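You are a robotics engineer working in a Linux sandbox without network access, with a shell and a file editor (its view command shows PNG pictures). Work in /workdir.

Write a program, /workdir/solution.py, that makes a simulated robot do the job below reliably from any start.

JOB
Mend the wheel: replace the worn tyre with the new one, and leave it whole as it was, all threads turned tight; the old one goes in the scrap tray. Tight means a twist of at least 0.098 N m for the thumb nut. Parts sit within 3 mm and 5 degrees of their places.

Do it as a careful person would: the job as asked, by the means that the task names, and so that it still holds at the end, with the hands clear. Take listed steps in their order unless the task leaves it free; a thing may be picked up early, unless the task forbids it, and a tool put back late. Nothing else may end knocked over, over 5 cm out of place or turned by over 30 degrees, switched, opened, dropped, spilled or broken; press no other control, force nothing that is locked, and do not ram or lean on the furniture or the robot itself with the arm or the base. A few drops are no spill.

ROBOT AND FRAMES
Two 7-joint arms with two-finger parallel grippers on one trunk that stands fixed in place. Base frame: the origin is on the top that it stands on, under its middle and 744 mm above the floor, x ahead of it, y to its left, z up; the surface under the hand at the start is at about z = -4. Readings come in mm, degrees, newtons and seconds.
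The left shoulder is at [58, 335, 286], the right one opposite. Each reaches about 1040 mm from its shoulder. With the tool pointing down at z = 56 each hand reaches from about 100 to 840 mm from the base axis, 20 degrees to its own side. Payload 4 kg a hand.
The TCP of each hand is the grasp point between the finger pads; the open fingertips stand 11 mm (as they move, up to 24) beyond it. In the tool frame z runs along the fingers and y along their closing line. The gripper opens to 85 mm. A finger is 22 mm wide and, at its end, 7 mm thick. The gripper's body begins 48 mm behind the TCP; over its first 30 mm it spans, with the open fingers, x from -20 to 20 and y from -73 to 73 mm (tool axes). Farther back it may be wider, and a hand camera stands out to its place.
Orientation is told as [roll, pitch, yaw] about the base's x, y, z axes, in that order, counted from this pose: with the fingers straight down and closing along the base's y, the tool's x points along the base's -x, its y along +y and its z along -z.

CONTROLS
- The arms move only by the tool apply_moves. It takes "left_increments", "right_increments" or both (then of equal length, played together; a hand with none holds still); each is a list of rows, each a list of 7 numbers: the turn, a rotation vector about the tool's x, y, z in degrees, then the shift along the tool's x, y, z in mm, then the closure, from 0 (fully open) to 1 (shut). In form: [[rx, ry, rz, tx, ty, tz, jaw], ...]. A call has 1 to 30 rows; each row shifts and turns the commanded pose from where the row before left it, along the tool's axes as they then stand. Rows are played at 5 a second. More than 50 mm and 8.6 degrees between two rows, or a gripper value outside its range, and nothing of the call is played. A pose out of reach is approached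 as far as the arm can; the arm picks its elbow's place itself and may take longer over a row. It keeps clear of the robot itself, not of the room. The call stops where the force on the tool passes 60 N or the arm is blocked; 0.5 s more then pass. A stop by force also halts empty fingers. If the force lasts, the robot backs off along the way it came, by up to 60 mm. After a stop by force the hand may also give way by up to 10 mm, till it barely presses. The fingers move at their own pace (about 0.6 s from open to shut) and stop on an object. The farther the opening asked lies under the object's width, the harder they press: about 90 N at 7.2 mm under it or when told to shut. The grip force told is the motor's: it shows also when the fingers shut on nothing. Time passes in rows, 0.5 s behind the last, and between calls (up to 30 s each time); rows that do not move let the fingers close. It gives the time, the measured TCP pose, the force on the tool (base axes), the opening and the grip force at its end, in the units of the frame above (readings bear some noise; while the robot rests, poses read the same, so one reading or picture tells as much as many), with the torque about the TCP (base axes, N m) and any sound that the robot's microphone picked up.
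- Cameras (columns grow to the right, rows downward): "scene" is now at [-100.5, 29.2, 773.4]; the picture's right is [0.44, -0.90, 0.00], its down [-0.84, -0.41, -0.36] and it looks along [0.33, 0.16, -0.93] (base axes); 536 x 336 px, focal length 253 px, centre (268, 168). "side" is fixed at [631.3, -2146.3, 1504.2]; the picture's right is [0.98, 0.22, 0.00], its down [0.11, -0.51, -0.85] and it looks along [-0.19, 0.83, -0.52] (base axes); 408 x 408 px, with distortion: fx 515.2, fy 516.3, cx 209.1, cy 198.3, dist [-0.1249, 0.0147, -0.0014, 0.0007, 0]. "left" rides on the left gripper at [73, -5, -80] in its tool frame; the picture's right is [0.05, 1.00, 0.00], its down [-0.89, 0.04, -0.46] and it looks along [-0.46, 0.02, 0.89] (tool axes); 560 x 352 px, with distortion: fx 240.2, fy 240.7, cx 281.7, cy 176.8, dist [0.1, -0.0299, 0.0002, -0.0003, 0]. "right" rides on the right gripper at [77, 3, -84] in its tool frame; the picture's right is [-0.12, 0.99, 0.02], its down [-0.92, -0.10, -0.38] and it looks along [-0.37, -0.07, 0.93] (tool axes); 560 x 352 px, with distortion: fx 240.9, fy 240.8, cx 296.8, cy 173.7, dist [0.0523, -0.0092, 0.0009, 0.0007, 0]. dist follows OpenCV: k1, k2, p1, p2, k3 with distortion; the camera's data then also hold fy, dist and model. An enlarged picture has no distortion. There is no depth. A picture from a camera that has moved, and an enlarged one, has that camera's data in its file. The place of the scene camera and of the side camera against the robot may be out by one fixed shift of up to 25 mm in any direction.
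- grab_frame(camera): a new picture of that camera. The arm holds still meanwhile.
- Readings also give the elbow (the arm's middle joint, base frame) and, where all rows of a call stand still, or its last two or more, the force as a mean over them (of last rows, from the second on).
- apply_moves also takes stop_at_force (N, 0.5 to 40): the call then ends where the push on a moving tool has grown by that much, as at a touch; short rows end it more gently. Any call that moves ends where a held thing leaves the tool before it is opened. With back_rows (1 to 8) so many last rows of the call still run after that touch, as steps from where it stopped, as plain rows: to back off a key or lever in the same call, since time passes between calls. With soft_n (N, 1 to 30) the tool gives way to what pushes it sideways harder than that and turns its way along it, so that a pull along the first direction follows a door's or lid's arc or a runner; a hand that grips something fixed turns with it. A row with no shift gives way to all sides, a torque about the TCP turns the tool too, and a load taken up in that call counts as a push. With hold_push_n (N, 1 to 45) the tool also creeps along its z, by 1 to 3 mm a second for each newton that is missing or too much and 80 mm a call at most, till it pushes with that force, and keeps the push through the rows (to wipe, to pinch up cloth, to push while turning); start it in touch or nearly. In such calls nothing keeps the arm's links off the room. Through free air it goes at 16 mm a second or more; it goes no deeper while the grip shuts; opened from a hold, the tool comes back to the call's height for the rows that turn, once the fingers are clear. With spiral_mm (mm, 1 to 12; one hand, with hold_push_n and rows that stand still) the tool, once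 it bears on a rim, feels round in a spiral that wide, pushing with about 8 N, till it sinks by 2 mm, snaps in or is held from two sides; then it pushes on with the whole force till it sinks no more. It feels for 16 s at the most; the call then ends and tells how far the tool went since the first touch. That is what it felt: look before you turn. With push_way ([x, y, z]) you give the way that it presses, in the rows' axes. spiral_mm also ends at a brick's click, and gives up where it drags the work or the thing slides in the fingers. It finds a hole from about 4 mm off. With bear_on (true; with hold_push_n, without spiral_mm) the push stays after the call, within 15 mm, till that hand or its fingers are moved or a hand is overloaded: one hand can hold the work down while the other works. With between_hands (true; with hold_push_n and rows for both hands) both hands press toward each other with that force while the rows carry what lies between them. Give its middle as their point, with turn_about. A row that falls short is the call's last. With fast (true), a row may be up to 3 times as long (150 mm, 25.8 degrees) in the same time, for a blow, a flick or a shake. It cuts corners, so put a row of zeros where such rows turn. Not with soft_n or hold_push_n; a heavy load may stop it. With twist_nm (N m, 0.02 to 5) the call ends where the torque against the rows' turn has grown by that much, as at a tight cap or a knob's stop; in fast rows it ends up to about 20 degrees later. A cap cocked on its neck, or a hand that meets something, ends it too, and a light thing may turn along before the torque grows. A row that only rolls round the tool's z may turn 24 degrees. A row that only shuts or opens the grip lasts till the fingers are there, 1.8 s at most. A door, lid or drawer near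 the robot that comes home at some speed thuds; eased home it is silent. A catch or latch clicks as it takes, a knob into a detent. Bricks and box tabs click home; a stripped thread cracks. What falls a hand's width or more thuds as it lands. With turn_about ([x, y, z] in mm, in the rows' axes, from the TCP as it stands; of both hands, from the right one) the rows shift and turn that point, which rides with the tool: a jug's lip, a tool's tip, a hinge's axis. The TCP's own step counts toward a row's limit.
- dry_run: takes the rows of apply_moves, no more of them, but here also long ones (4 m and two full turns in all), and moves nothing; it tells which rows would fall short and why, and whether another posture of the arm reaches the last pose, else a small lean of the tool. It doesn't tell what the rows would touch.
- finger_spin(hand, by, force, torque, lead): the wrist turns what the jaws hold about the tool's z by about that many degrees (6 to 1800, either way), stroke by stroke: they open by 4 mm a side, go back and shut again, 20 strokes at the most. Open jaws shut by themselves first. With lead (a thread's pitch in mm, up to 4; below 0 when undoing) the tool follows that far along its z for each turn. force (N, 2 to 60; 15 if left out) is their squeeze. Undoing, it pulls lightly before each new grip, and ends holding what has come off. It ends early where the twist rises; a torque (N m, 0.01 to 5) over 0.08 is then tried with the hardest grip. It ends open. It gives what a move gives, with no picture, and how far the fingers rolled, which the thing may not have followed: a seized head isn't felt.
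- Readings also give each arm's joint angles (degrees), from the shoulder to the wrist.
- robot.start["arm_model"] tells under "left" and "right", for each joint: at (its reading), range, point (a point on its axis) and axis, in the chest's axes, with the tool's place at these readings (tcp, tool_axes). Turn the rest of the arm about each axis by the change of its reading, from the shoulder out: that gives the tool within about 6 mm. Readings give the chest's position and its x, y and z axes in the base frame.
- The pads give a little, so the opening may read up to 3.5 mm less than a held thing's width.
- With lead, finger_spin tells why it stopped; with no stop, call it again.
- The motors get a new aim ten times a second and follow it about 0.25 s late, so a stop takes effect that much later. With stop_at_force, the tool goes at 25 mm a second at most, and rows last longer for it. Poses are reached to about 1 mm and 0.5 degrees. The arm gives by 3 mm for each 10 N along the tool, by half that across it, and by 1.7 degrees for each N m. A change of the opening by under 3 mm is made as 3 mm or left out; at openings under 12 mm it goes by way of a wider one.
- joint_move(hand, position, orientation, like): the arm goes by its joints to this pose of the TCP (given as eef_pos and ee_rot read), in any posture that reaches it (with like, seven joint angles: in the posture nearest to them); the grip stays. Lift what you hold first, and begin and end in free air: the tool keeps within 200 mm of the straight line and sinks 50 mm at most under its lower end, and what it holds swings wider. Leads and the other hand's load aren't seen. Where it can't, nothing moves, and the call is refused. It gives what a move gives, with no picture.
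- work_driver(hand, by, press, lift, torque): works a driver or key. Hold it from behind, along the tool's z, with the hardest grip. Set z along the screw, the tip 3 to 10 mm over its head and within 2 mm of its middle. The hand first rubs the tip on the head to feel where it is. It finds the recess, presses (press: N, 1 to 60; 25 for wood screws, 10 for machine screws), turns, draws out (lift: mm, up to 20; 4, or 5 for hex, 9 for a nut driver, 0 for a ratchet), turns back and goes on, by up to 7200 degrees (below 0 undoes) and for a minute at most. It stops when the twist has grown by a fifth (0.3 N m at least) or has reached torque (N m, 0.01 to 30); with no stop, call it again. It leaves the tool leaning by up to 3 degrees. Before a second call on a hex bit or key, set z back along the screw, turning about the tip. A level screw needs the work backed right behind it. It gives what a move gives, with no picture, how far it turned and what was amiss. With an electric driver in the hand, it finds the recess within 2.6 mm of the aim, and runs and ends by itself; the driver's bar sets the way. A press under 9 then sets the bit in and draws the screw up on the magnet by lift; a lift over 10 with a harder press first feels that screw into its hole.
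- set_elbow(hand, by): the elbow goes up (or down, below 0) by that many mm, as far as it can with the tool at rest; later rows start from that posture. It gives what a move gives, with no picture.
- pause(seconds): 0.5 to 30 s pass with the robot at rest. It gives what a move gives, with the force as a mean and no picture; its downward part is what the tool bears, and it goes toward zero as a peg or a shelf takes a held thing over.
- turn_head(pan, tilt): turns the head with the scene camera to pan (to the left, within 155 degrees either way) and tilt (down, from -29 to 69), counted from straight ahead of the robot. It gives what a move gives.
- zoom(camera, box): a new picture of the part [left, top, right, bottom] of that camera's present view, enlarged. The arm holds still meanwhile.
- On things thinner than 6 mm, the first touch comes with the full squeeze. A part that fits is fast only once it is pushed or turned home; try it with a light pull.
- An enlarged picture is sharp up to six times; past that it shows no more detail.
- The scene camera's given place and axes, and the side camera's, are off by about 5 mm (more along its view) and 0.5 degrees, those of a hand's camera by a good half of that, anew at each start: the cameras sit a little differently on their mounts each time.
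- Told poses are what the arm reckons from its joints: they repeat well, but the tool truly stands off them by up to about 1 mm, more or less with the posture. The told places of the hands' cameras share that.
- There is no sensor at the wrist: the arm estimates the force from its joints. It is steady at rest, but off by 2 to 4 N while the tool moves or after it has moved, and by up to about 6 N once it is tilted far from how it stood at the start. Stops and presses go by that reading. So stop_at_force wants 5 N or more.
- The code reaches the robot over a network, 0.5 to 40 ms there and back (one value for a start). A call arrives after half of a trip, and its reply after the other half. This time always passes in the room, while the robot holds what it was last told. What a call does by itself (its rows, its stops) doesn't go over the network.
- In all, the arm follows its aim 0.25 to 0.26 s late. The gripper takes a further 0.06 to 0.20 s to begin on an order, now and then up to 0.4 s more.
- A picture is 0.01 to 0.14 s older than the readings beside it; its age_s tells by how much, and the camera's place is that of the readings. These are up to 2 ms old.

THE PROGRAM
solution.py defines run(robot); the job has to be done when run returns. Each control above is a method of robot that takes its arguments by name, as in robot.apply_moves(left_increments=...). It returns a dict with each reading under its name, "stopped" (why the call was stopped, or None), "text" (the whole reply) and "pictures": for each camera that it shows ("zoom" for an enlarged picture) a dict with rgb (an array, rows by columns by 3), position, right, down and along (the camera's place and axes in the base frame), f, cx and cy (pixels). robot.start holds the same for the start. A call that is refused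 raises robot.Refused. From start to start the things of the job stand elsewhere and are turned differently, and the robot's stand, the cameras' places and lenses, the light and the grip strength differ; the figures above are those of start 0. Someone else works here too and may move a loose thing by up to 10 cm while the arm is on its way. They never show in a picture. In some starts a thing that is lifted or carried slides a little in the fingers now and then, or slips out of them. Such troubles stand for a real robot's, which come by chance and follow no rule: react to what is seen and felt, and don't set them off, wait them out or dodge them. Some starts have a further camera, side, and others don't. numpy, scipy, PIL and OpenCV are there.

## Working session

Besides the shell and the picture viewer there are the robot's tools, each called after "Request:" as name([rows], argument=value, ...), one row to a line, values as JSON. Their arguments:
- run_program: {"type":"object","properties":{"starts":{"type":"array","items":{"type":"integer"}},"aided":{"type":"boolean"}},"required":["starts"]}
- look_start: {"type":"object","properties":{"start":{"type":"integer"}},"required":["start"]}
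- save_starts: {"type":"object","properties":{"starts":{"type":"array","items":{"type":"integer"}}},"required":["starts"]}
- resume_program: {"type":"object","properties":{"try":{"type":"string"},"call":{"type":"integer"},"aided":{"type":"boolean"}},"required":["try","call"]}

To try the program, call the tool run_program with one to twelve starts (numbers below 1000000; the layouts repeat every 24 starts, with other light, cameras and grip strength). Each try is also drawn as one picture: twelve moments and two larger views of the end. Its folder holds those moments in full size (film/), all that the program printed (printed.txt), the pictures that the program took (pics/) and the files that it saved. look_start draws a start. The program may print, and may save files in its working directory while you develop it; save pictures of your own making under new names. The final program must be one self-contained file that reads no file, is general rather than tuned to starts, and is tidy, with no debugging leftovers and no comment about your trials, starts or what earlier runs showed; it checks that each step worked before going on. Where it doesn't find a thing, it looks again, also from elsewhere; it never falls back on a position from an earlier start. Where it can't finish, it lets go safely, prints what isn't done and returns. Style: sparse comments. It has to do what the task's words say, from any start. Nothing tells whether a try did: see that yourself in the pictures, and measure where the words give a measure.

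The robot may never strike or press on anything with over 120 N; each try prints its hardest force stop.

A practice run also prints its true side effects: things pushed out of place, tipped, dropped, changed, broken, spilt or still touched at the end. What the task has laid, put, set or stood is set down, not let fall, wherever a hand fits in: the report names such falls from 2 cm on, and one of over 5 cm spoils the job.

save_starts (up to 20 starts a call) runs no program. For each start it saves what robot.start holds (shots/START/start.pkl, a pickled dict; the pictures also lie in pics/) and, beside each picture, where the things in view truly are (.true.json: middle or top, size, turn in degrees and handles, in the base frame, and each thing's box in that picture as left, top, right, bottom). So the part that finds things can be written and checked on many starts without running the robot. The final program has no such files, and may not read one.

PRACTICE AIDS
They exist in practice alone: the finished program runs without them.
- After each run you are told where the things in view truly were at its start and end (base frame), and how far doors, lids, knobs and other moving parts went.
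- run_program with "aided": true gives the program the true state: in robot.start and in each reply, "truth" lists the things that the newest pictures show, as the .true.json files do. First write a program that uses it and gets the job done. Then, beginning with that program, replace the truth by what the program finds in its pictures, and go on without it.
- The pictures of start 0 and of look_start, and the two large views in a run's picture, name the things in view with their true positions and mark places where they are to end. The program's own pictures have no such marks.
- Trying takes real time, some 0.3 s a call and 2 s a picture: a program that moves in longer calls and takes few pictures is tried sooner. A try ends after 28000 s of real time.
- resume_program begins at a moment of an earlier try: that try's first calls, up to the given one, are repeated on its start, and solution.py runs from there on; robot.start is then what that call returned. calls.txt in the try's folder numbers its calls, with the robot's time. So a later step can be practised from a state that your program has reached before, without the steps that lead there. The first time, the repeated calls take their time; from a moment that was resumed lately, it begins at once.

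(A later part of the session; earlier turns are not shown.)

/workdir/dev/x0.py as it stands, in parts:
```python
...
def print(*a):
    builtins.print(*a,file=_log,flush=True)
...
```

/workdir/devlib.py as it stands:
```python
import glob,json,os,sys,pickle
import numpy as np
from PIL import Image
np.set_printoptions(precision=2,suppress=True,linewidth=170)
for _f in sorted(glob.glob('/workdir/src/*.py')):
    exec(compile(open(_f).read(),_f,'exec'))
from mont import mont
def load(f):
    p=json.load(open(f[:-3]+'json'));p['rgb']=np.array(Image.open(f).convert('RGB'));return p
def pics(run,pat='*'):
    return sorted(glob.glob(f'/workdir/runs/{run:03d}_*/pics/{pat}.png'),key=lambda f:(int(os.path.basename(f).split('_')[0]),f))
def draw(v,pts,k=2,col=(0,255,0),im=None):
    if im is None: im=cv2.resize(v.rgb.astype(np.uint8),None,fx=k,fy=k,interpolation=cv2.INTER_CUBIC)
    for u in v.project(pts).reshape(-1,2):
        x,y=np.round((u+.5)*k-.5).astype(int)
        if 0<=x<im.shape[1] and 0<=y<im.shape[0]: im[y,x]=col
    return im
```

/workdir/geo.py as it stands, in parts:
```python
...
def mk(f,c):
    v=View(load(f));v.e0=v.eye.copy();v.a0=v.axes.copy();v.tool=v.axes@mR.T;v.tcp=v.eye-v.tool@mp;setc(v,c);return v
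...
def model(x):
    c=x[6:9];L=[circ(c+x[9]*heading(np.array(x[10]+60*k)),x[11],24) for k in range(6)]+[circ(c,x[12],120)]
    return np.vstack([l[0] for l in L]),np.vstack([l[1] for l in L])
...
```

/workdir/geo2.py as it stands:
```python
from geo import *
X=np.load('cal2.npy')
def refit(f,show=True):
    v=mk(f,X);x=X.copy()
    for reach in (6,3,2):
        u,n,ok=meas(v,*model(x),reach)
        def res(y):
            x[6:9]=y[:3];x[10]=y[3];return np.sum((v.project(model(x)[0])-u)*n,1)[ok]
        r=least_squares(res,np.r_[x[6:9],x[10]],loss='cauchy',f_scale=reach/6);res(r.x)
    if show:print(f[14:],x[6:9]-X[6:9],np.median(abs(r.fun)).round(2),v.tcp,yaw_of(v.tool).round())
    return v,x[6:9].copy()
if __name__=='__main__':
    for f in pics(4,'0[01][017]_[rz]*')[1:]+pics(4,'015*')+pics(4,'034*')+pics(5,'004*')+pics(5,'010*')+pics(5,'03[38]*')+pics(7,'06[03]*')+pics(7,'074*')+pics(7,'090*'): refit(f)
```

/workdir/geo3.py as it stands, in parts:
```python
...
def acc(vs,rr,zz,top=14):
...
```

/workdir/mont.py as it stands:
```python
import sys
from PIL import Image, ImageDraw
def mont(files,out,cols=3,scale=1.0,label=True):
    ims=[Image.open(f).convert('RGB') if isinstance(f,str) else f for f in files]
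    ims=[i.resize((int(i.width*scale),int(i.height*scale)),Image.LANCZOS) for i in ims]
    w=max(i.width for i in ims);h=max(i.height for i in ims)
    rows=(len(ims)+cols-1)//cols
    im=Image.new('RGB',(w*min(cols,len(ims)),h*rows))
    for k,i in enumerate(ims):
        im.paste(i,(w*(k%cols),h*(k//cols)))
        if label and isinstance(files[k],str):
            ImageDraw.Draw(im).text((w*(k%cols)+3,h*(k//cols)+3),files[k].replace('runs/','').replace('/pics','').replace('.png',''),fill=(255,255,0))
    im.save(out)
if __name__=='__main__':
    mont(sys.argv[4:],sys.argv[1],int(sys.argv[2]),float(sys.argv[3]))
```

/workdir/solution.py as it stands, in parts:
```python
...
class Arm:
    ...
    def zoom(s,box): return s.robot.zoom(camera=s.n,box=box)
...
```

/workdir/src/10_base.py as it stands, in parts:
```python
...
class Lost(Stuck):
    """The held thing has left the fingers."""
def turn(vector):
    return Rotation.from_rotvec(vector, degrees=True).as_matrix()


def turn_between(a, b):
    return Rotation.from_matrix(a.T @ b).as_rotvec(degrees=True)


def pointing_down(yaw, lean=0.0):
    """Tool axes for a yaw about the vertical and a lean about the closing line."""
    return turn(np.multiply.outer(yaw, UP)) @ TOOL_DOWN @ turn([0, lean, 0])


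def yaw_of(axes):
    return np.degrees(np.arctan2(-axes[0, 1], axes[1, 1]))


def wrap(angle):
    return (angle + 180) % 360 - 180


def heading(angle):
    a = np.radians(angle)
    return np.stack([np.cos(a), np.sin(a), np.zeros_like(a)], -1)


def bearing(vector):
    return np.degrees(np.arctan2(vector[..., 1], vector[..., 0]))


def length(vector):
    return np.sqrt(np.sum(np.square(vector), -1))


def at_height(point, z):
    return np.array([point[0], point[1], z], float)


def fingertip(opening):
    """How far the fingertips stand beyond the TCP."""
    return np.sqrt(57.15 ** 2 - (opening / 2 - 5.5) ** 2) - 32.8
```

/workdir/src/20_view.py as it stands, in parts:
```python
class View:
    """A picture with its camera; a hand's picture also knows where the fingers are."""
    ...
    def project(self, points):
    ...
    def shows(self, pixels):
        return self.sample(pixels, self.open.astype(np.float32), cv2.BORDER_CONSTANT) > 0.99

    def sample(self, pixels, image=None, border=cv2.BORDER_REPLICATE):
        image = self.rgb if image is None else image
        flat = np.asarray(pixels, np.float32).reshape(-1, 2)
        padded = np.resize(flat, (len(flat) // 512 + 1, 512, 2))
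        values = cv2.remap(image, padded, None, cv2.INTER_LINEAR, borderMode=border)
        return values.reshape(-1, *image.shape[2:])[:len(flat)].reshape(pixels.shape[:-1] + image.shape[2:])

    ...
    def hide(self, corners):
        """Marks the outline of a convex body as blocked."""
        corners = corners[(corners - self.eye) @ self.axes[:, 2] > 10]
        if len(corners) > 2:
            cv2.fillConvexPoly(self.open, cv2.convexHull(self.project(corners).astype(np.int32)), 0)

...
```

View /workdir/m.png

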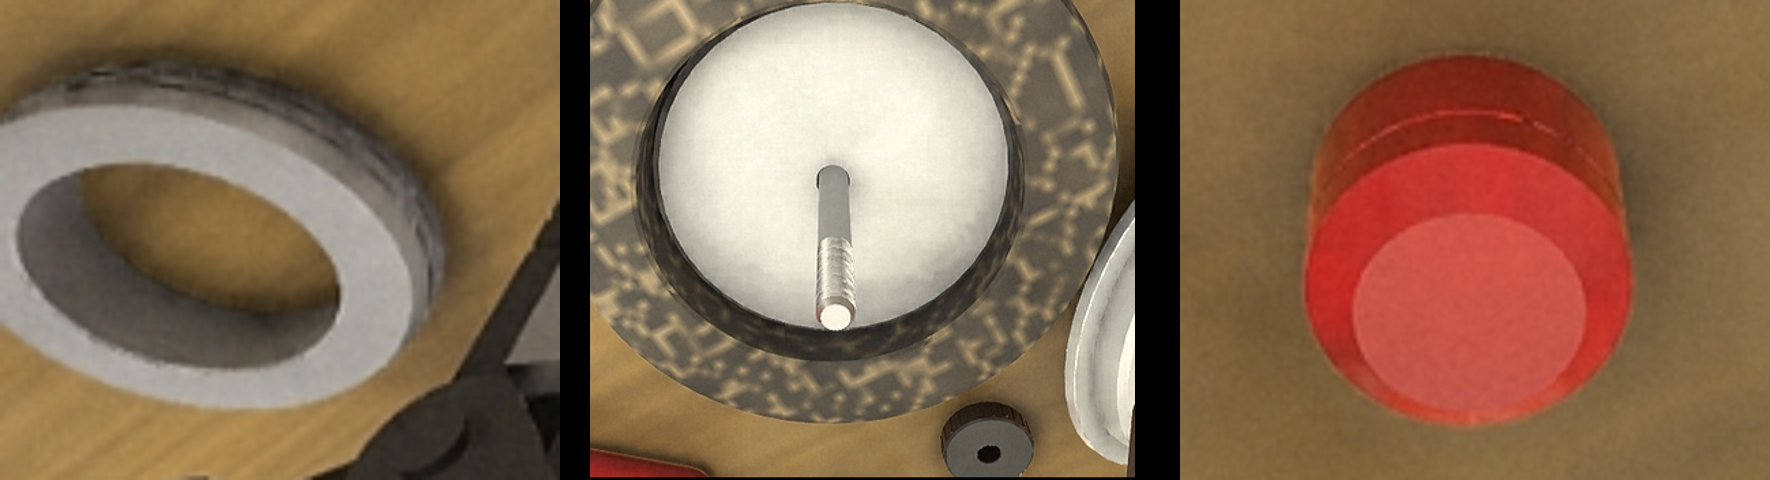

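```bash
cd /workdir; cat > src/30_shapes.py <<'E'


# Per kind: edge circles (radius, height) and solids (inner radius, outer radius, foot, top).
PROFILES = {
    "cap": ([(10, 0), (10, 11.7), (7, 14.8)], [(0, 10, 0, 11.7), (0, 7, 11.7, 14.8)]),
    "nut": ([(17.1, 0.8), (16.2, 11), (4.7, 11)], [(4.7, 17, 0, 10.2), (4.7, 16.2, 10.2, 11)]),
    "spacer": ([(13, 0), (13, 8), (4.7, 8)], [(4.7, 13, 0, 8)]),
    "rim": ([(56.7, 15), (17.7, 39), (4.6, 39)], [(0, 56.7, 0, 15), (0, 26, 15, 27), (4.6, 17.7, 27, 39)]),
    "tyre": ([(70.6, 25.8), (50.8, 25.8), (75.6, 5), (50.8, 0)], [(50.8, 75.6, 5, 21), (50.8, 70.6, 0, 25.8)]),
    "hub": ([(48.2, 10.7), (3.1, 82)], [(0, 48.2, 0, 10.7), (0, 3.1, 10.7, 82)]),
    "wheel": ([(56.7, 30), (10, 86.2), (7, 89.3)],
              [(0, 56.7, 0, 30), (0, 26.5, 30, 42), (0, 18.5, 42, 76), (0, 10, 76, 86.2), (0, 7, 86.2, 89.3)]),
}
# Heights over the face of the inner rim that bears the tyre.
SEATS = {"tyre": 0.0, "rim": 15.0, "spacer": 54.0, "nut": 62.7, "cap": 74.4}
BENCH, THREAD_START, AXLE_TIP = -33.7, 70.8, 82.0
TRAY_HALF, TRAY_HEIGHT = 99.3, 25.0


class Shape:
    """The edges and the bulk of a thing, about the middle of its foot."""

    def __init__(self, kind, scale, dots=None):
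        self.kind, self.scale = kind, scale
        points, tangents = [], []
        if kind == "tray":
            self.solids = np.zeros((0, 4))
            self.radius, self.height = TRAY_HALF * scale * 1.36, TRAY_HEIGHT * scale
            for side in np.arange(4) * 90.0:
                along = heading(side + 90)
                for offset in np.linspace(-80, 80, 24):
                    points.append([heading(side) * TRAY_HALF + along * offset + UP * (TRAY_HEIGHT - 1)])
                    tangents.append([along])
        else:
            rings, solids = PROFILES[kind]
            self.solids = np.array(solids, float) * scale
            self.radius, self.height = self.solids[:, 1].max(), self.solids[:, 3].max()
            circles = [(UP * z, r, int(20 + 10 * np.sqrt(r))) for r, z in rings]
            if dots is not None:
                circles += [(heading(dots + 60.0 * k) * 38.96 + UP * rings[0][1], 7.47, 20) for k in range(6)]
            for centre, r, count in circles:
                angles = np.arange(count) * 360.0 / count
                points.append(centre + r * heading(angles))
                tangents.append(heading(angles + 90))
        self.points, self.tangents = np.vstack(points) * scale, np.vstack(tangents)

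    def unshadowed(self, eye):
        """Which edge points an eye (in the thing's frame) sees past the thing itself."""
        rays = eye - self.points
        rays /= length(rays)[:, None]
        steps = np.geomspace(0.5, 2.5 * max(self.radius, self.height), 40)
        spots = self.points[:, None] + rays[:, None] * steps[:, None]
        r, z = length(spots[..., :2]), spots[..., 2]
        blocked = np.zeros(len(rays), bool)
        for inner, outer, foot, top in self.solids:
            blocked |= ((r > inner + 0.2) & (r < outer - 0.2) & (z > foot) & (z < top - 0.1)).any(1)
        return ~blocked


class Pose:
    """Where a thing is; support is the share of its visible edges that a picture bears out."""

    def __init__(self, at, axes=None, support=0.0):
        self.at = np.array(at, float)
        self.axes = np.eye(3) if axes is None else axes
        self.support = support

    def moved(self, step):
        return Pose(self.at + step[:3], turn(step[3:]) @ self.axes)

    def place(self, points):
        return points @ self.axes.T + self.at

    def within(self, at, axes):
        return Pose(axes.T @ (self.at - at), axes.T @ self.axes, self.support)

    def carried_by(self, at, axes):
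        return Pose(at + axes @ self.at, axes @ self.axes, self.support)

    def tilt(self):
        return np.degrees(np.arccos(np.clip(self.axes[2, 2], -1, 1)))


def outline(view, shape, pose):
    """The visible edge points (thing's frame), with their pixels and normals."""
    seen = shape.unshadowed(pose.axes.T @ (view.eye - pose.at))
    pixels = view.project(pose.place(shape.points))
    along = view.project(pose.place(shape.points + 0.1 * shape.tangents)) - pixels
    normals = along[:, ::-1] * [1, -1] / (length(along)[:, None] + 1e-9)
    keep = seen & view.shows(pixels)
    return shape.points[keep], pixels[keep], normals[keep], seen.sum()


def nearest_edges(view, pixels, normals, reach):
    """Offsets along the normals to the best nearby edge, and whether there is one."""
    offsets = np.arange(-reach - 1, reach + 1.1, 0.5)
    tones = view.sample(pixels[:, None] + offsets[:, None] * normals[:, None], view.tones(0.9))
    slope = length(tones[:, 2:] - tones[:, :-2])
    peak = (slope[:, 1:-1] >= slope[:, :-2]) & (slope[:, 1:-1] >= slope[:, 2:])
    merit = peak * np.sqrt(slope[:, 1:-1]) * np.exp(-0.5 * (offsets[2:-2] / reach) ** 2)
    rows, k = np.arange(len(pixels)), merit.argmax(1) + 1
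    a, b, c = slope[rows, k - 1], slope[rows, k], slope[rows, k + 1]
    found = peak[rows, k - 1] & (b > 0.022)
    return offsets[k + 1] + 0.25 * np.clip((a - c) / (a - 2 * b + c - 1e-9), -1, 1), found


def refine(view, shape, pose, freedom, reaches=(5, 3, 2, 1.5)):
    """Fits the pose to the picture's edges; the rows of freedom are the likely ways to be off."""
    state = np.zeros(len(freedom))
    for reach in reaches:
        points, pixels, normals, _ = outline(view, shape, pose.moved(state @ freedom))
        if len(points) < 12:
            return Pose(pose.at, pose.axes)
        offsets, found = nearest_edges(view, pixels, normals, reach)
        slopes = np.column_stack([
            np.sum((view.project(pose.moved(state @ freedom + 0.01 * row).place(points)) - pixels) * normals, 1)
            for row in freedom]) / 0.01
        step = np.zeros(len(freedom))
        for spread in (reach, reach / 2, reach / 3, reach / 4):
            weights = found / (1 + ((offsets - slopes @ step) / spread) ** 2) ** 2
            step = np.linalg.solve(slopes.T @ (slopes * weights[:, None]) + 2 * np.eye(len(step)),
                                   slopes.T @ (weights * offsets) - 2 * state)
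        state = state + step
    pose = pose.moved(state @ freedom)
    points, pixels, normals, total = outline(view, shape, pose)
    if len(points) >= 12:
        offsets, found = nearest_edges(view, pixels, normals, 3)
        pose.support = np.sum(found & (abs(offsets) < 1.0)) / max(len(points), 0.45 * total)
    return pose


def fit(view, shape, pose, freedom, tries=1500):
    """Searches the poses that freedom allows, and refines the most promising ones."""
    points, pixels, normals, _ = outline(view, shape, pose)
    if len(points) < 12:
        return Pose(pose.at, pose.axes)
    steps = np.random.default_rng(0).normal(size=(tries, len(freedom))) @ freedom
    steps *= np.linspace(0, 1, tries)[:, None] ** 0.5
    spots = np.einsum("nij,kj->nki", turn(steps[:, 3:]), points @ pose.axes.T) + pose.at + steps[:, None, :3]
    pixels, tones = view.project(spots), view.tones(1.5)

    def change(way):
        return length(view.sample(pixels + 2 * way, tones) - view.sample(pixels - 2 * way, tones))

    merit = np.tanh(np.maximum(change(normals) - 1.5 * change(normals[:, ::-1] * [1, -1]), 0) / 0.15).mean(1)
    starts = steps[[0, *np.argsort(-merit)[:5]]]
    return max((refine(view, shape, pose.moved(step), freedom) for step in starts), key=lambda p: p.support)


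def freedoms(x, y, z, about_x=0.0, about_y=0.0, about_z=0.0, axes=np.eye(3)):
    rows = np.diag([x, y, z, about_x, about_y, about_z]).astype(float) @ np.kron(np.eye(2), axes.T)
    return rows[length(rows) > 0]


def dot_phase(view, pose, shape):
    """The bearing of the rim's six dots."""
    angles = np.arange(0.0, 360, 2)
    face = PROFILES[shape.kind][0][0][1]
    pixels = view.project(pose.place((38.96 * heading(angles) + UP * face) * shape.scale))
    facing = abs(wrap(angles - bearing(pose.axes.T @ (view.eye - pose.at)))) < 120
    keep = view.shows(pixels) & facing
    light = view.sample(pixels)[:, 1]
    return np.degrees(np.angle(np.sum((keep * (np.median(light) - light)) * np.exp(6j * np.radians(angles))))) / 6
E
cat > t1.py <<'E'
from geo import *
import time
X=np.load('cal2.npy')
def fingers(v,w):
    tip=fingertip(w)
    for s in (1,-1):
        for box in ([(x,s*y,z) for x in(-11.5,11.5) for y,z in((w/2-.5,tip+.5),(w/2+9,tip+.5),(w/2+15,tip-6),(w/2-.5,tip-38),(w/2+22,tip-38))],[(x,s*y,z) for x in(-20,20) for y,z in((w/2,tip-38),(w/2+30,tip-38),(5,-75),(75,-75))]):
            v.hide(np.array(box)@v.tool.T+v.tcp)
ims=[]
def show(v,sh,p):
    ims.append(Image.fromarray(draw(v,p.place(outline(v,sh,p)[0]),1)))
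for f,k,w,z in ((pics(5,'019*'),'cap',19.6,27),(pics(7,'063*'),'nut',31.2,26),(pics(7,'060*'),'nut',31.2,26),(pics(7,'079*'),'spacer',24,25),(pics(7,'095*'),'rim',33.2,55),(pics(8,'129*'),'rim',33.2,55)):
    v=mk(f[0],X);fingers(v,w);sh=Shape(k,1.);t=time.time()
    p=fit(v,sh,Pose(v.tcp-z*UP),freedoms(4,.7,4,1.5,8,axes=v.tool));q=p.within(v.tcp,v.tool);print(k,q.at,np.degrees(q.axes[:2,2]),round(p.support,2),round(time.time()-t,2));show(v,sh,p)
for f,k,w,at in ((pics(5,'027*'),'cap',34,(290,41)),(pics(7,'069*'),'nut',48,(291,111)),(pics(7,'085*'),'spacer',40,(290,180)),(pics(8,'138*'),'rim',50,(390,-300)),(pics(4,'034*'),'tyre',85,(259,380))):
    v=mk(f[0],X);fingers(v,w);sh=Shape(k,1.);t=time.time()
    p=fit(v,sh,Pose([*at,-5.5]),freedoms(4,4,2));print(k,p.at,round(p.support,2),round(time.time()-t,2));show(v,sh,p)
from geo3 import acc
acc([(v,at_height(p.at,-5.5))],np.arange(45,80,.25),np.arange(-2,29,.25),8)
v=mk(pics(7,'138*')[0],X);sh=Shape('hub',1.);p=fit(v,sh,Pose([155,135,28]),freedoms(4,4,4));print(p.at,p.support);show(v,sh,p)
mont(ims,'m.png',4,.85)
E
python3 t1.py
```

```text
cap [ 0.26 -0.18 28.28] [ 0.48 -0.03] 0.94 0.06
nut [-0.62 -0.34 28.71] [-0.42  0.86] 0.92 0.05
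nut [-0.42 -0.29 28.56] [-0.8   0.66] 0.86 0.05
spacer [-0.85 -0.4  27.05] [1.63 0.47] 0.68 0.04
rim [ 0.05 -0.14 55.99] [-0.05  0.01] 0.86 0.06
rim [ 0.67  0.12 54.63] [ 0.82 -0.02] 0.89 0.08
cap [289.19  40.42  -5.46] 0.97 0.05
nut [290.37 110.67  -5.38] 0.83 0.05
spacer [289.79 179.21  -6.22] 0.76 0.05
rim [ 389.8  -300.07   -5.04] 0.99 0.09
tyre [260.91 381.76  -5.72] 0.58 0.09
(50.2,25.0:0.62) (74.0,23.8:0.39) (47.8,3.8:0.27) (79.8,20.5:0.24) (49.2,2.8:0.22) (54.8,28.8:0.22) (46.0,22.0:0.22) (71.8,13.5:0.21)
[154.74 134.34  27.27] 0.9841269841269841
```

```bash
cd /workdir; cat > src/40_bodies.py <<'E'


BALL = np.array([(x, y, z) for x in (-1, 0, 1) for y in (-1, 0, 1) for z in (-1, 0, 1) if x or y or z], float)
BALL /= length(BALL)[:, None] * 0.95


class Capsule:
    def __init__(self, a, b, radius):
        self.a, self.b, self.radius = np.array(a, float), np.array(b, float), radius
        self.corners = np.vstack([self.a + radius * BALL, self.b + radius * BALL])

    def distance(self, points):
        along, offset = self.b - self.a, points - self.a
        share = np.clip(offset @ along / (along @ along + 1e-9), 0, 1)
        return length(offset - share[..., None] * along) - self.radius


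class Drum:
    """An upright cylinder from the bench up."""

    def __init__(self, at, radius, top):
        self.at, self.radius, self.top = np.array(at[:2], float), radius, top
        ring = radius * heading(np.arange(0.0, 360, 20))
        self.corners = np.vstack([ring + at_height(at, 0), ring + at_height(at, top)])

    def distance(self, points):
        out, over = length(points[..., :2] - self.at) - self.radius, points[..., 2] - self.top
        return np.where((out > 0) & (over > 0), np.hypot(out, over), np.maximum(out, over))


class Block:
    """A convex body, given by its corners and the outward normals of its faces."""

    def __init__(self, corners, normals):
        self.corners, self.normals = np.array(corners, float), np.array(normals, float)
        self.offsets = (self.corners @ self.normals.T).max(0)

    def distance(self, points):
        return (points @ self.normals.T - self.offsets).max(-1)


SHOULDERS = {"left": np.array([60.0, 330, 286]), "right": np.array([60.0, -330, 286])}
UPPER_ARM, FOREARM, WRIST = 420.8, 314.3, 309.5
MAST = [Drum((0, 0), 68, 16), Drum((0, 0), 60, 72), Drum((0, 0), 46, 135),
        Capsule((62, 0, 143), (-85, 0, 143), 33), Capsule((-75, 0, 135), (-85, 0, 135), 44),
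        Capsule((0, 0, 160), (-160, 0, 690), 25)]
HEAD = Capsule((-160, 0, 720), (-140, 0, 800), 70)
COLUMNS = [body for s in SHOULDERS.values()
           for body in (Drum(s, 68, 10), Drum(s, 52, 290), Capsule(s, s, 64),
                        Capsule(at_height(s, 20) - (25, 0, 0), at_height(s, 90) - (25, 0, 0), 42))]


def posture(side, tcp, axes):
    """The elbow-up posture for tool poses: joint angles, elbow, wrist and the room left to the limits."""
    shoulder = SHOULDERS[side]
    wrist = tcp - WRIST * axes[..., 2]
    offset = wrist - shoulder
    span = length(offset)
    d = np.clip(span, 120, UPPER_ARM + FOREARM - 0.1)
    bend = np.arccos((d * d - UPPER_ARM ** 2 - FOREARM ** 2) / (2 * UPPER_ARM * FOREARM))
    lift = np.arccos(offset[..., 2] / span) - np.arccos((UPPER_ARM ** 2 + d * d - FOREARM ** 2) / (2 * UPPER_ARM * d))
    swing = bearing(offset)
    out, across = heading(swing), heading(swing + 90)
    elbow = shoulder + UPPER_ARM * (np.sin(lift)[..., None] * out + np.cos(lift)[..., None] * UP)
    forward = np.sin(lift + bend)[..., None] * out + np.cos(lift + bend)[..., None] * UP
    hand = np.stack([np.cross(across, forward), across, forward], -2) @ (axes * [-1, -1, 1])
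    twist = np.degrees(np.arctan2(hand[..., 1, 2], hand[..., 0, 2]))
    flex = np.degrees(np.arccos(np.clip(hand[..., 2, 2], -1, 1)))
    roll = np.degrees(np.arctan2(hand[..., 2, 1], -hand[..., 2, 0]))
    sign = 1 if side == "left" else -1
    joints = np.stack([-sign * swing, np.degrees(lift), 0 * swing, np.degrees(bend),
                       sign * twist, flex, sign * roll], -1)
    room = np.min([span - 243, 732 - span, length(offset[..., :2]) - 150, 2 * (160 - abs(swing)),
                   2 * (168 - abs(roll)), 2 * (116 - flex), 75 - abs(twist)], 0)
    return joints, elbow, wrist, room


def hand_balls(opening, camera):
    """Spheres (x, y, z, radius) in the tool frame that cover the hand and its camera."""
    tip, half = fingertip(opening), opening / 2
    balls = [(0, 0, -88, 40), (0, 0, -135, 44), (0, 0, -185, 44), (0, 0, -245, 44), (0, 0, -305, 52), (48, 0, -120, 24)]
    for sign in (1, -1):
        balls += [(0, sign * (half + 5), tip - 12, 12), (0, sign * (half + 12), tip - 38, 17),
                  (0, sign * (0.5 * half + 32), -45, 21), (0, sign * 50, -75, 23), (50, sign * 22, -165, 28),
                  (camera[0] + 5, camera[1] + sign * 12, camera[2] - 11, 21),
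                  (camera[0] + 5, camera[1] + sign * 34, camera[2] - 11, 21)]
    return np.array(balls, float)


def load_balls(shape, grasp):
    """Spheres in the tool frame that cover a held thing."""
    r = min(shape.radius, 14.0)
    ring = (shape.radius - r) * heading(np.arange(0.0, 360, 20 if shape.radius > 30 else 360)) + UP * r
    return np.column_stack([grasp.place(ring), np.full(len(ring), r)])


class Space:
    """Tells where an arm, with its hand and load, has room, and finds level ways through it."""

    STEP, TURN = 25.0, 15.0

    def __init__(self, side, balls, bodies, limb_bodies):
        self.side, self.balls, self.bodies, self.limb_bodies = side, balls, bodies, limb_bodies

    def room(self, tcp, axes):
        tcp = np.atleast_2d(tcp)
        axes = np.broadcast_to(axes, (max(len(tcp), axes.size // 9), 3, 3))
        tcp = np.broadcast_to(tcp, (len(axes), 3))
        _, elbow, wrist, room = posture(self.side, tcp, axes)
        live = room > -40
        elbow, wrist = elbow[live, None], wrist[live, None]
        centres = tcp[live, None] + self.balls[:, :3] @ axes[live].transpose(0, 2, 1)
        limbs = np.concatenate([elbow + (SHOULDERS[self.side] - elbow) * np.linspace(0, 0.6, 5)[:, None],
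                                elbow + (wrist - elbow) * np.linspace(0.2, 0.8, 4)[:, None]], 1)
        gaps = [(body.distance(centres) - self.balls[:, 3]).min(1) for body in self.bodies]
        gaps += [body.distance(limbs).min(1) - 50 for body in self.limb_bodies]
        room[live] = np.min([room[live]] + gaps, 0)
        return room

    def level_room(self, states, z, lean):
        """Room at states (x, y, yaw) of one height and lean."""
        states = np.atleast_2d(states)
        return self.room(np.column_stack([states[:, :2], np.full(len(states), z)]), pointing_down(states[:, 2], lean))

    def line_room(self, a, b, z, lean):
        count = int(max(length(b[:2] - a[:2]) / 10, abs(b[2] - a[2]) / 5)) + 2
        return self.level_room(np.linspace(a, b, count), z, lean).min()

    def way(self, start, goal, z, lean, least=4.0, ample=22.0):
        """States from start to goal with the least room on the way, or None."""
        goal = np.array([goal[0], goal[1], start[2] + wrap(goal[2] - start[2])])
        ends = self.level_room([start, goal], z, lean).min()
        least, ample = min(least, ends - 3), min(ample, ends - 2)
        direct = self.line_room(start, goal, z, lean)
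        if direct >= ample:
            return [goal], direct
        states = self.search(start, goal, z, lean, least)
        if states is None:
            return ([goal], direct) if direct >= least else None
        rooms = self.level_room(states, z, lean)
        path, worst, i = [], ends, 0
        while i < len(states) - 1:
            for j in range(len(states) - 1, i, -1):
                room = self.line_room(states[i], states[j], z, lean)
                if room >= min(30, rooms[i:j + 1].min() - 2):
                    break
            path.append(states[j])
            worst, i = min(worst, room), j
        return (path, worst) if worst >= least - 4 else None

    def search(self, start, goal, z, lean, least):
        steps = np.array([self.STEP, self.STEP, self.TURN])
        origin = np.array([*(SHOULDERS[self.side][:2] - (500, 800)), 0])
        index = np.arange(53 * 65 * 24).reshape(53, 65, 24)
        states = np.vstack([origin + np.indices(index.shape).reshape(3, -1).T * steps, start, goal])
        rooms = self.level_room(states, z, lean)
        free, toll = rooms >= least, 1 + (40 / (np.clip(rooms - least, 0, 60) + 5)) ** 2
        links = []
        for move in list(np.ndindex(3, 3, 3))[14:]:
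            move = np.array(move) - 1
            links.append((index.ravel(), np.roll(index, move, (0, 1, 2)).ravel()))
        for end in (index.size, index.size + 1):
            links.append((np.full(index.size, end), index.ravel()))
        a, b = np.concatenate(links, 1)
        a, b = a[free[a] & free[b]], b[free[a] & free[b]]
        gap = states[a] - states[b]
        gap = np.hypot(length(gap[:, :2]) / self.STEP, wrap(gap[:, 2]) / self.TURN)
        a, b, gap = a[gap < 1.9], b[gap < 1.9], gap[gap < 1.9]
        graph = sparse.csr_matrix(((gap + 0.01) * (toll[a] + toll[b]), (a, b)), shape=(len(states),) * 2)
        cost, before = dijkstra(graph, directed=False, indices=index.size + 1, return_predecessors=True)
        if not np.isfinite(cost[index.size]):
            return None
        chain = [index.size]
        while chain[-1] != index.size + 1:
            chain.append(before[chain[-1]])
        states = states[chain]
        states[:, 2] = np.unwrap(states[:, 2], period=360)
        return states
E
cat > src/50_arm.py <<'E'


class Arm:
    """One arm with its gripper and hand camera."""

    def __init__(self, robot, side):
        self.robot, self.side = robot, side
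        self.model = robot.start["arm_model"][side]
        self.chest = np.array(robot.start["chest position"])
        self.read(robot.start)
        self.aim, self.aim_axes, self.width = self.tcp, self.axes, min(self.opening, 85.0)
        camera = View(robot.start["pictures"][side])
        self.mount = Pose(camera.eye, camera.axes).within(self.tcp, self.axes)
        self.mount_error = np.zeros(6)
        self.load = self.grasp = None

    def read(self, reply):
        self.reply = reply
        self.tcp = np.array(reply[self.side + "_eef_pos"])
        self.axes = Rotation.from_euler("xyz", reply[self.side + "_ee_rot"], degrees=True).as_matrix() @ TOOL_DOWN
        self.force = np.array(reply[self.side + "_contact_force"])
        self.opening = reply[self.side + "_opening"]
        self.squeeze = reply[self.side + "_gripper_force"]
        self.joints = np.array(reply[self.side + "_joint angles"])
        self.stopped = reply["stopped"]
        log_reply(self)  # dev

    def call(self, control, **arguments):
        """Runs a control that moves the tool by itself."""
        self.read(getattr(self.robot, control)(hand=self.side, **arguments))
        self.aim, self.aim_axes = self.tcp, self.axes

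    def lean(self):
        return np.degrees(np.arcsin(np.clip(self.aim_axes[2, 0], -1, 1)))

    def joint_points(self):
        axes, shift, points = np.eye(3), np.zeros(3), []
        for point, axis, change in zip(self.model["point"], self.model["axis"], self.joints - self.model["at"]):
            points.append(axes @ point + shift + self.chest)
            joint = turn(np.array(axis) * change)
            axes, shift = axes @ joint, shift + axes @ (point - joint @ point)
        return points

    def limbs(self):
        points = self.joint_points()
        return [Capsule(points[1], points[3], 56), Capsule(points[3], points[5], 52)]

    def bodies(self):
        camera = self.tcp + self.axes @ (self.mount.at + (5, 0, -11))
        sideways = self.axes[:, 1]
        return self.limbs() + [
            Capsule(self.tcp - WRIST * self.axes[:, 2], self.tcp - 70 * self.axes[:, 2], 56),
            Capsule(self.tcp - 25 * self.axes[:, 2] - 35 * sideways, self.tcp - 25 * self.axes[:, 2] + 35 * sideways, 48),
            Capsule(camera - 30 * sideways, camera + 30 * sideways, 32)]

    def balls(self):
        balls = hand_balls(self.opening, self.mount.at)
        return balls if self.load is None else np.vstack([balls, load_balls(self.load, self.grasp)])

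    def rows_to(self, tcp, axes, step):
        spin, shift = turn_between(self.aim_axes, axes), tcp - self.aim
        count = int(max(1, np.ceil(length(shift) / step), np.ceil(length(spin) / 8)))
        return [[*(spin / count).tolist(), *((self.aim_axes @ turn(spin * k / count)).T @ shift / count).tolist(),
                 1 - self.width / 85] for k in range(count)]

    def play(self, rows, **options):
        """Plays rows and follows the commanded pose; tells whether they all ran."""
        for first in range(0, len(rows), 30):
            part = rows[first:first + 30]
            self.read(self.robot.apply_moves(**{self.side + "_increments": part}, **options))
            begin = self.aim
            for row in part:
                self.aim, self.aim_axes = self.aim + self.aim_axes @ row[3:6], self.aim_axes @ turn(row[:3])
            if self.stopped and "on the row's line" in self.stopped:
                way = self.aim - begin
                self.aim = begin + way * ((self.tcp - begin) @ way) / (way @ way + 1e-9)
                if length(turn_between(self.aim_axes, self.axes)) > 1.5:
                    self.aim_axes = self.axes
                return False
            if self.stopped or "out of reach" in self.reply["text"] or "hold_push_n" in options:
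                self.aim, self.aim_axes = self.tcp, self.axes
                return False
        return True

    def reaches(self, tcp, axes):
        rows = self.rows_to(tcp, axes, 45)[:30]
        text = self.robot.dry_run(**{self.side + "_increments": rows})["text"]
        if "fall short" in text: log("dry run:", text)  # dev
        return "fall short" not in text

    def move(self, tcp, axes=None, step=40.0, touch=None):
        """A straight move; with touch, it ends at that force. Tells whether it ran to its end."""
        options = {} if touch is None else {"stop_at_force": touch}
        done = self.play(self.rows_to(tcp, self.aim_axes if axes is None else axes, step), **options)
        self.check_load()
        if done and length(self.force) < 7 and length(self.tcp - self.aim) < 4:
            self.aim = self.aim + 0.25 * (self.tcp - self.aim)
            self.aim_axes = self.aim_axes @ turn(0.25 * turn_between(self.aim_axes, self.axes))
        return done

    def settle(self, tcp, axes=None, within=0.45):
        """Moves, then trims until the measured pose is close to the one asked."""
        self.move(tcp, axes, step=15)
        for _ in range(4):
            error = tcp - self.tcp
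            if length(error[:2]) < within and abs(error[2]) < 0.7 or length(error) > 5:
                break
            self.play(self.rows_to(self.aim + 0.8 * error, self.aim_axes, 10))
        self.check_load()

    def rise(self, by, step=25.0):
        return self.move(self.aim + by * UP, step=step)

    def jaws(self, width):
        self.width = float(np.clip(width, 0, 85))
        for _ in range(3):
            before = self.opening
            self.play([[0, 0, 0, 0, 0, 0, 1 - self.width / 85]])
            if abs(self.opening - self.width) < 3.2 or self.squeeze > 8 or abs(self.opening - before) < 0.3:
                break

    def holds(self, width):
        return self.squeeze > 8 and -4.5 < self.opening - width < 3

    def release(self, width):
        self.load = self.grasp = None
        self.jaws(width)

    def check_load(self):
        if self.load is not None and self.squeeze < 4 and self.opening < self.width + 1.5:
            kind, self.load, self.grasp = self.load.kind, None, None
            raise Lost(f"the {kind} slipped out of the fingers")

    def repose(self):
        """Brings the elbow back up over the same tool pose."""
        joints, elbow, _, room = posture(self.side, self.tcp, self.axes)
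        if room < 0 or length(elbow - self.joint_points()[3]) < 45 and abs(joints[6] - self.joints[6]) < 60:
            return
        angles = Rotation.from_matrix(self.axes @ TOOL_DOWN).as_euler("xyz", degrees=True)
        try:
            self.call("joint_move", position=self.tcp.tolist(), orientation=angles.tolist(), like=joints.tolist())
        except self.robot.Refused as refusal:
            log("joint_move refused", refusal)  # dev
            pass

    def camera(self, tcp, axes):
        return Pose(self.mount.at + self.mount_error[:3], turn(self.mount_error[3:]) @ self.mount.axes).carried_by(tcp, axes)

    def remount(self, view):
        camera = self.camera(view.tcp, view.tool)
        view.eye, view.axes = camera.at, camera.axes

    def foresee(self, tcp, axes):
        """The hand camera as it would stand at a tool pose, without a new picture."""
        view = View(self.robot.start["pictures"][self.side])
        view.tcp, view.tool = tcp, axes
        self.remount(view)
        return view

    def hide_fingers(self, view):
        tip, half = fingertip(self.opening), self.opening / 2
        pad = [(half - 0.5, tip + 0.5), (half + 9, tip + 0.5), (half + 15, tip - 6), (half - 0.5, tip - 38), (half + 22, tip - 38)]
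        links = [(half, tip - 38), (half + 32, tip - 38), (5, -72), (78, -72)]
        for sign in (1, -1):
            for depth, section in ((11.5, pad), (21, links)):
                corners = np.array([(x, sign * y, z) for x in (-depth, depth) for y, z in section])
                view.hide(corners @ view.tool.T + view.tcp)

    def look(self, around=None):
        """A picture from the hand; enlarged to the given points, if any."""
        picture = None
        if around is not None:
            picture = enlarge(self.robot, self.side, self.foresee(self.tcp, self.axes), around)
        view = View(picture or self.robot.grab_frame(camera=self.side)["pictures"][self.side])
        view.tool = view.axes @ self.mount.axes.T
        view.tcp = view.eye - view.tool @ self.mount.at
        self.remount(view)
        self.hide_fingers(view)
        return view


def enlarge(robot, camera, view, points):
    """An enlarged picture that holds the points, or None where that gains nothing."""
    pixels = view.project(points)
    low, high = np.maximum(pixels.min(0), 0), np.minimum(pixels.max(0), view.size)
    if (high - low).min() < 20 or ((high - low) / view.size).max() > 0.85:
        return None
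    return robot.zoom(camera=camera, box=[int(v) for v in (*low, *high)])["pictures"]["zoom"]
E
cat > src/15_dev.py <<'E'
import pickle, time, sys  # dev
_logf = None  # dev
_t0 = time.time()  # dev
def log(*a):  # dev
    global _logf  # dev
    if _logf is None: _logf = open("log.txt", "w")  # dev
    with np.printoptions(precision=1, suppress=True, linewidth=200):  # dev
        print(*[round(float(x), 2) if isinstance(x, (float, np.floating)) else x for x in a], file=_logf, flush=True)  # dev
def log_reply(arm):  # dev
    r = arm.reply  # dev
    extra = [l for l in r["text"].split("\n") if not l.startswith(("left_", "right_", "chest", "head", "t:")) and "joints allow" not in l]  # dev
    who = "<".join(sys._getframe(k).f_code.co_name for k in (3, 4, 5) if _depth() > k)  # dev
    log("   .", _calls[0], arm.side[0], r["t"], who, arm.tcp, round(yaw_of(arm.axes)), "F", arm.force, "op", arm.opening, arm.squeeze, "q", arm.joints.round().astype(int), *[e.replace("the force on the tool changed by as much as was asked; the commanded pose now lies on the row's line, as far along as the tool got", "TOUCH") for e in extra])  # dev
def _depth():  # dev
    f, n = sys._getframe(1), 0  # dev
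    while f: f, n = f.f_back, n + 1  # dev
    return n  # dev
_calls = [0]  # dev
_truth = {}  # dev
class Spy:  # dev
    def __init__(self, robot): self._r = robot; self.start = robot.start; self.Refused = robot.Refused; self.note(robot.start)  # dev
    def note(self, r):  # dev
        if r.get("pictures"): _truth.update({t["name"]: dict(t, call=_calls[0]) for t in r.get("truth") or [] if "centre" in t})  # dev
    def __getattr__(self, n):  # dev
        def f(**k):  # dev
            _calls[0] += 1  # dev
            r = getattr(self._r, n)(**k); self.note(r)  # dev
            return r  # dev
        return f  # dev
def dump(name, **k):  # dev
    for v in list(k.values()) + list(k.get("views", [])):  # dev
        if isinstance(v, View): v.blurred = {}  # dev
    def pack(v):  # dev
        if isinstance(v, View): return ("View", dict(v.__dict__, rgb=cv2.imencode(".png", v.rgb.astype(np.uint8))[1], open=cv2.imencode(".png", v.open)[1]))  # dev
        if isinstance(v, Pose): return ("Pose", v.__dict__)  # dev
        if isinstance(v, list): return [pack(x) for x in v]  # dev
        return v  # dev
    with open(f"d{_calls[0]:04d}_{name.replace(' ', '_')}.pkl", "wb") as f: pickle.dump({a: pack(b) for a, b in k.items()}, f)  # dev
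E
cat > build.sh <<'E'
#!/bin/bash
# ./build.sh [extra.py]  -> dev build ; ./build.sh final -> stripped build
cd /workdir
if [ "$1" = final ]; then cat src/*.py | grep -v '# dev$' > solution.py; else cat src/*.py $1 > solution.py; fi
python3 -c "import ast;ast.parse(open('solution.py').read())"
E
chmod +x build.sh
cat > dev/e9.py <<'E'
def run(robot):
    robot=Spy(robot)
    for pan in (-100,0,100):
        robot.turn_head(pan=pan,tilt=69);robot.grab_frame(camera='scene')
    pickle.dump({k:v for k,v in robot.start.items()},open('start.pkl','wb'))
    a=Arm(robot,'right');c=np.array(_truth['new tyre']['centre'])
    if length(c[:2]-SHOULDERS['right'][:2])<260:
        a.move(np.array([300,-100,330.]));a.move(np.array([300,-100,330.]),pointing_down(-140.));a.repose()
        for dz,yaw in ((150,-140.),(90,-90.),(60,-190.)):
            a.move(c+[40,30,dz],pointing_down(yaw));a.look(c+90*BALL*[1,1,.2])
        a.move(c+[0,0,100],pointing_down(-140.,-20));a.look()
        a.repose()
        l=Arm(robot,'left');l.move(np.array([350,400,380.]));l.move(np.array([200,620,350.]),pointing_down(-115.));l.repose();l.look()
E
./build.sh dev/e9.py
```

```text
(no output)
```

Request:
run_program(starts=[15,7,14,5], aided=true)

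```text
start 15: the program ran to its end; ended at 26 s after 19 calls; force stops 0; side effects: none; picture: runs/014_start15/film.png
truly, at the start (base frame, mm): new tyre middle [245.0, -182.0, 11.0], turned 2.0 degrees; outer rim middle [199.0, 221.0, 59.0], turned -96.0 degrees; reflector ring middle [199.0, 221.0, 64.0], turned -96.0 degrees; flanged bush middle [199.0, 221.0, 73.0], turned -96.0 degrees; axle spacer middle [199.0, 221.0, 85.0], turned -96.0 degrees; thumb nut middle [199.0, 221.0, 94.0], turned -96.0 degrees; axle cap middle [199.0, 221.0, 107.0], turned -96.0 degrees; worn tyre middle [199.0, 221.0, 43.0], turned -96.0 degrees; scrap tray top [212.0, 572.0, 3.0], turned -122.0 degrees; wheel leaflet middle [450.0, 188.0, 136.0], turned -107.0 degrees; scrap tray middle [212.0, 572.0, 11.0], turned -122.0 degrees
truly, at the end (base frame, mm): new tyre middle [245.0, -182.0, 11.0], turned 2.0 degrees; outer rim middle [199.0, 221.0, 59.0], turned -96.0 degrees; reflector ring middle [199.0, 221.0, 64.0], turned -96.0 degrees; flanged bush middle [199.0, 221.0, 73.0], turned -96.0 degrees; axle spacer middle [199.0, 221.0, 85.0], turned -96.0 degrees; thumb nut middle [199.0, 221.0, 94.0], turned -96.0 degrees; axle cap middle [199.0, 221.0, 107.0], turned -96.0 degrees; worn tyre middle [199.0, 221.0, 43.0], turned -96.0 degrees; scrap tray top [212.0, 572.0, 3.0], turned -122.0 degrees; oil can middle [498.0, -351.0, 86.0], turned -88.0 degrees; scrap tray middle [212.0, 572.0, 11.0], turned -122.0 degrees; wheel leaflet middle [450.0, 188.0, 136.0], turned -107.0 degrees

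start 7: the program ran to its end; ended at 40 s after 20 calls; force stops 0; side effects: none; picture: runs/014_start7/film.png
truly, at the start (base frame, mm): new tyre middle [269.0, -249.0, 7.0], turned -59.0 degrees; outer rim middle [172.0, -2.0, 55.0], turned 84.0 degrees; reflector ring middle [172.0, -2.0, 60.0], turned 84.0 degrees; thumb nut middle [172.0, -2.0, 91.0], turned 84.0 degrees; axle cap middle [172.0, -2.0, 104.0], turned 84.0 degrees; worn tyre middle [172.0, -2.0, 39.0], turned 84.0 degrees; scrap tray top [227.0, 187.0, -2.0], turned 61.0 degrees; scrap tray middle [227.0, 187.0, 6.0], turned 61.0 degrees
truly, at the end (base frame, mm): new tyre middle [269.0, -249.0, 7.0], turned -59.0 degrees; outer rim middle [172.0, -2.0, 55.0], turned 84.0 degrees; reflector ring middle [172.0, -2.0, 60.0], turned 84.0 degrees; flanged bush middle [172.0, -2.0, 70.0], turned 84.0 degrees; axle spacer middle [172.0, -2.0, 81.0], turned 84.0 degrees; thumb nut middle [172.0, -2.0, 91.0], turned 84.0 degrees; axle cap middle [172.0, -2.0, 104.0], turned 84.0 degrees; worn tyre middle [172.0, -2.0, 39.0], turned 84.0 degrees; scrap tray top [227.0, 187.0, -2.0], turned 61.0 degrees

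start 14: the program ran to its end; ended at 7 s after 6 calls; force stops 0; side effects: none; picture: runs/014_start14/film.png
truly, at the start (base frame, mm): new tyre middle [65.0, 489.0, 5.0], turned -110.0 degrees; outer rim middle [142.0, 95.0, 55.0], turned 89.0 degrees; reflector ring middle [142.0, 95.0, 61.0], turned 89.0 degrees; thumb nut middle [142.0, 95.0, 93.0], turned 89.0 degrees; axle cap middle [142.0, 95.0, 106.0], turned 89.0 degrees; worn tyre middle [142.0, 95.0, 38.0], turned 89.0 degrees; scrap tray top [237.0, -110.0, -4.0], turned 81.0 degrees; scrap tray middle [237.0, -110.0, 4.0], turned 81.0 degrees
truly, at the end (base frame, mm): new tyre middle [65.0, 489.0, 5.0], turned -110.0 degrees; outer rim middle [142.0, 95.0, 55.0], turned 89.0 degrees; reflector ring middle [142.0, 95.0, 61.0], turned 89.0 degrees; flanged bush middle [142.0, 95.0, 71.0], turned 89.0 degrees; thumb nut middle [142.0, 95.0, 93.0], turned 89.0 degrees; axle cap middle [142.0, 95.0, 106.0], turned 89.0 degrees; worn tyre middle [142.0, 95.0, 38.0], turned 89.0 degrees; scrap tray top [237.0, -110.0, -4.0], turned 81.0 degrees; scrap tray middle [237.0, -110.0, 4.0], turned 81.0 degrees

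start 5: the program ran to its end; ended at 49 s after 21 calls; force stops 0; side effects: none; picture: runs/014_start5/film.png
truly, at the start (base frame, mm): new tyre middle [144.0, -106.0, 10.0], turned 180.0 degrees; outer rim middle [273.0, -308.0, 58.0], turned -40.0 degrees; reflector ring middle [273.0, -308.0, 63.0], turned -40.0 degrees; flanged bush middle [273.0, -308.0, 72.0], turned -40.0 degrees; thumb nut middle [273.0, -308.0, 93.0], turned -40.0 degrees; axle cap middle [273.0, -308.0, 106.0], turned -40.0 degrees; worn tyre middle [273.0, -308.0, 41.0], turned -40.0 degrees; scrap tray top [478.0, -555.0, 1.0], turned -44.0 degrees; wheel leaflet middle [473.0, -67.0, 131.0], turned -43.0 degrees; scrap tray middle [478.0, -555.0, 9.0], turned -44.0 degrees
truly, at the end (base frame, mm): new tyre middle [144.0, -106.0, 10.0], turned 180.0 degrees; outer rim middle [273.0, -308.0, 58.0], turned -40.0 degrees; worn tyre middle [273.0, -308.0, 41.0], turned -40.0 degrees; scrap tray top [478.0, -555.0, 1.0], turned -44.0 degrees; wheel leaflet middle [473.0, -67.0, 131.0], turned -43.0 degrees
```

```bash
cd /workdir; ls -d runs/* | tail -4; cat runs/*_start15/log.txt | cut -c1-250; python3 mont.py m.png 4 0.8 $(ls runs/*_start15/pics/*.png runs/*_start14/pics/*.png | grep -v /000_)
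```

```text
runs/014_start14
runs/014_start15
runs/014_start5
runs/014_start7
   . 6 r 0.0 __init__<run<<module> [375.3  31.9 329.2] 0 F [0. 0. 0.] op 85.1 0.1 q [ 52  23   6  73  -2  84 133]
   . 7 r 8.4 play<move<run [ 299.4 -100.6  330.2] 0 F [ 1.4  1.1 -0.7] op 85.1 0.1 q [ 48   3   5  99   0  78 137]
   . 8 r 12.5 play<move<run [299.9 -99.7 330.1] -140 F [-0.7  1.2  0.4] op 85.1 0.0 q [50  3  7 99  0 78 -3]
   . 9 r 14.0 play<move<run [ 284.6 -152.9  161.2] -140 F [0.  0.5 0.8] op 85.1 0.0 q [ 50  10  14 127  -3  43   6]
   . 11 r 15.9 play<move<run [ 284.4 -151.9  100.2] -90 F [-0.8  0.1  0.4] op 85.1 0.0 q [ 39  19   1 132  -1  29  52]
   . 13 r 19.1 play<move<run [ 285.1 -151.8   71.2] 170 F [-0.3  0.6  0.7] op 85.1 0.0 q [ 58  25  26 135 -26  25 -20]
   . 15 r 21.0 play<move<run [ 244.7 -182.3  111.3] -140 F [-1.7  0.7 -0.3] op 85.1 0.0 q [ 53  25  19 124  -8  52  11]
   . 16 l 0.0 __init__<run<<module> [363.2 538.  399. ] 0 F [0. 0. 0.] op 85.1 0.0 q [ -13    7   25   82   -3   91 -142]
   . 17 l 22.5 play<move<run [349.2 399.2 379.2] 0 F [0.2 0.3 0.2] op 85.1 0.1 q [   0   -3   13   96    1   87 -167]
   . 18 l 26.1 play<move<run [199.  621.1 349.7] -115 F [-0.5  1.1  1.3] op 85.1 0.1 q [-16   1  50  98   0  82   1]
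```

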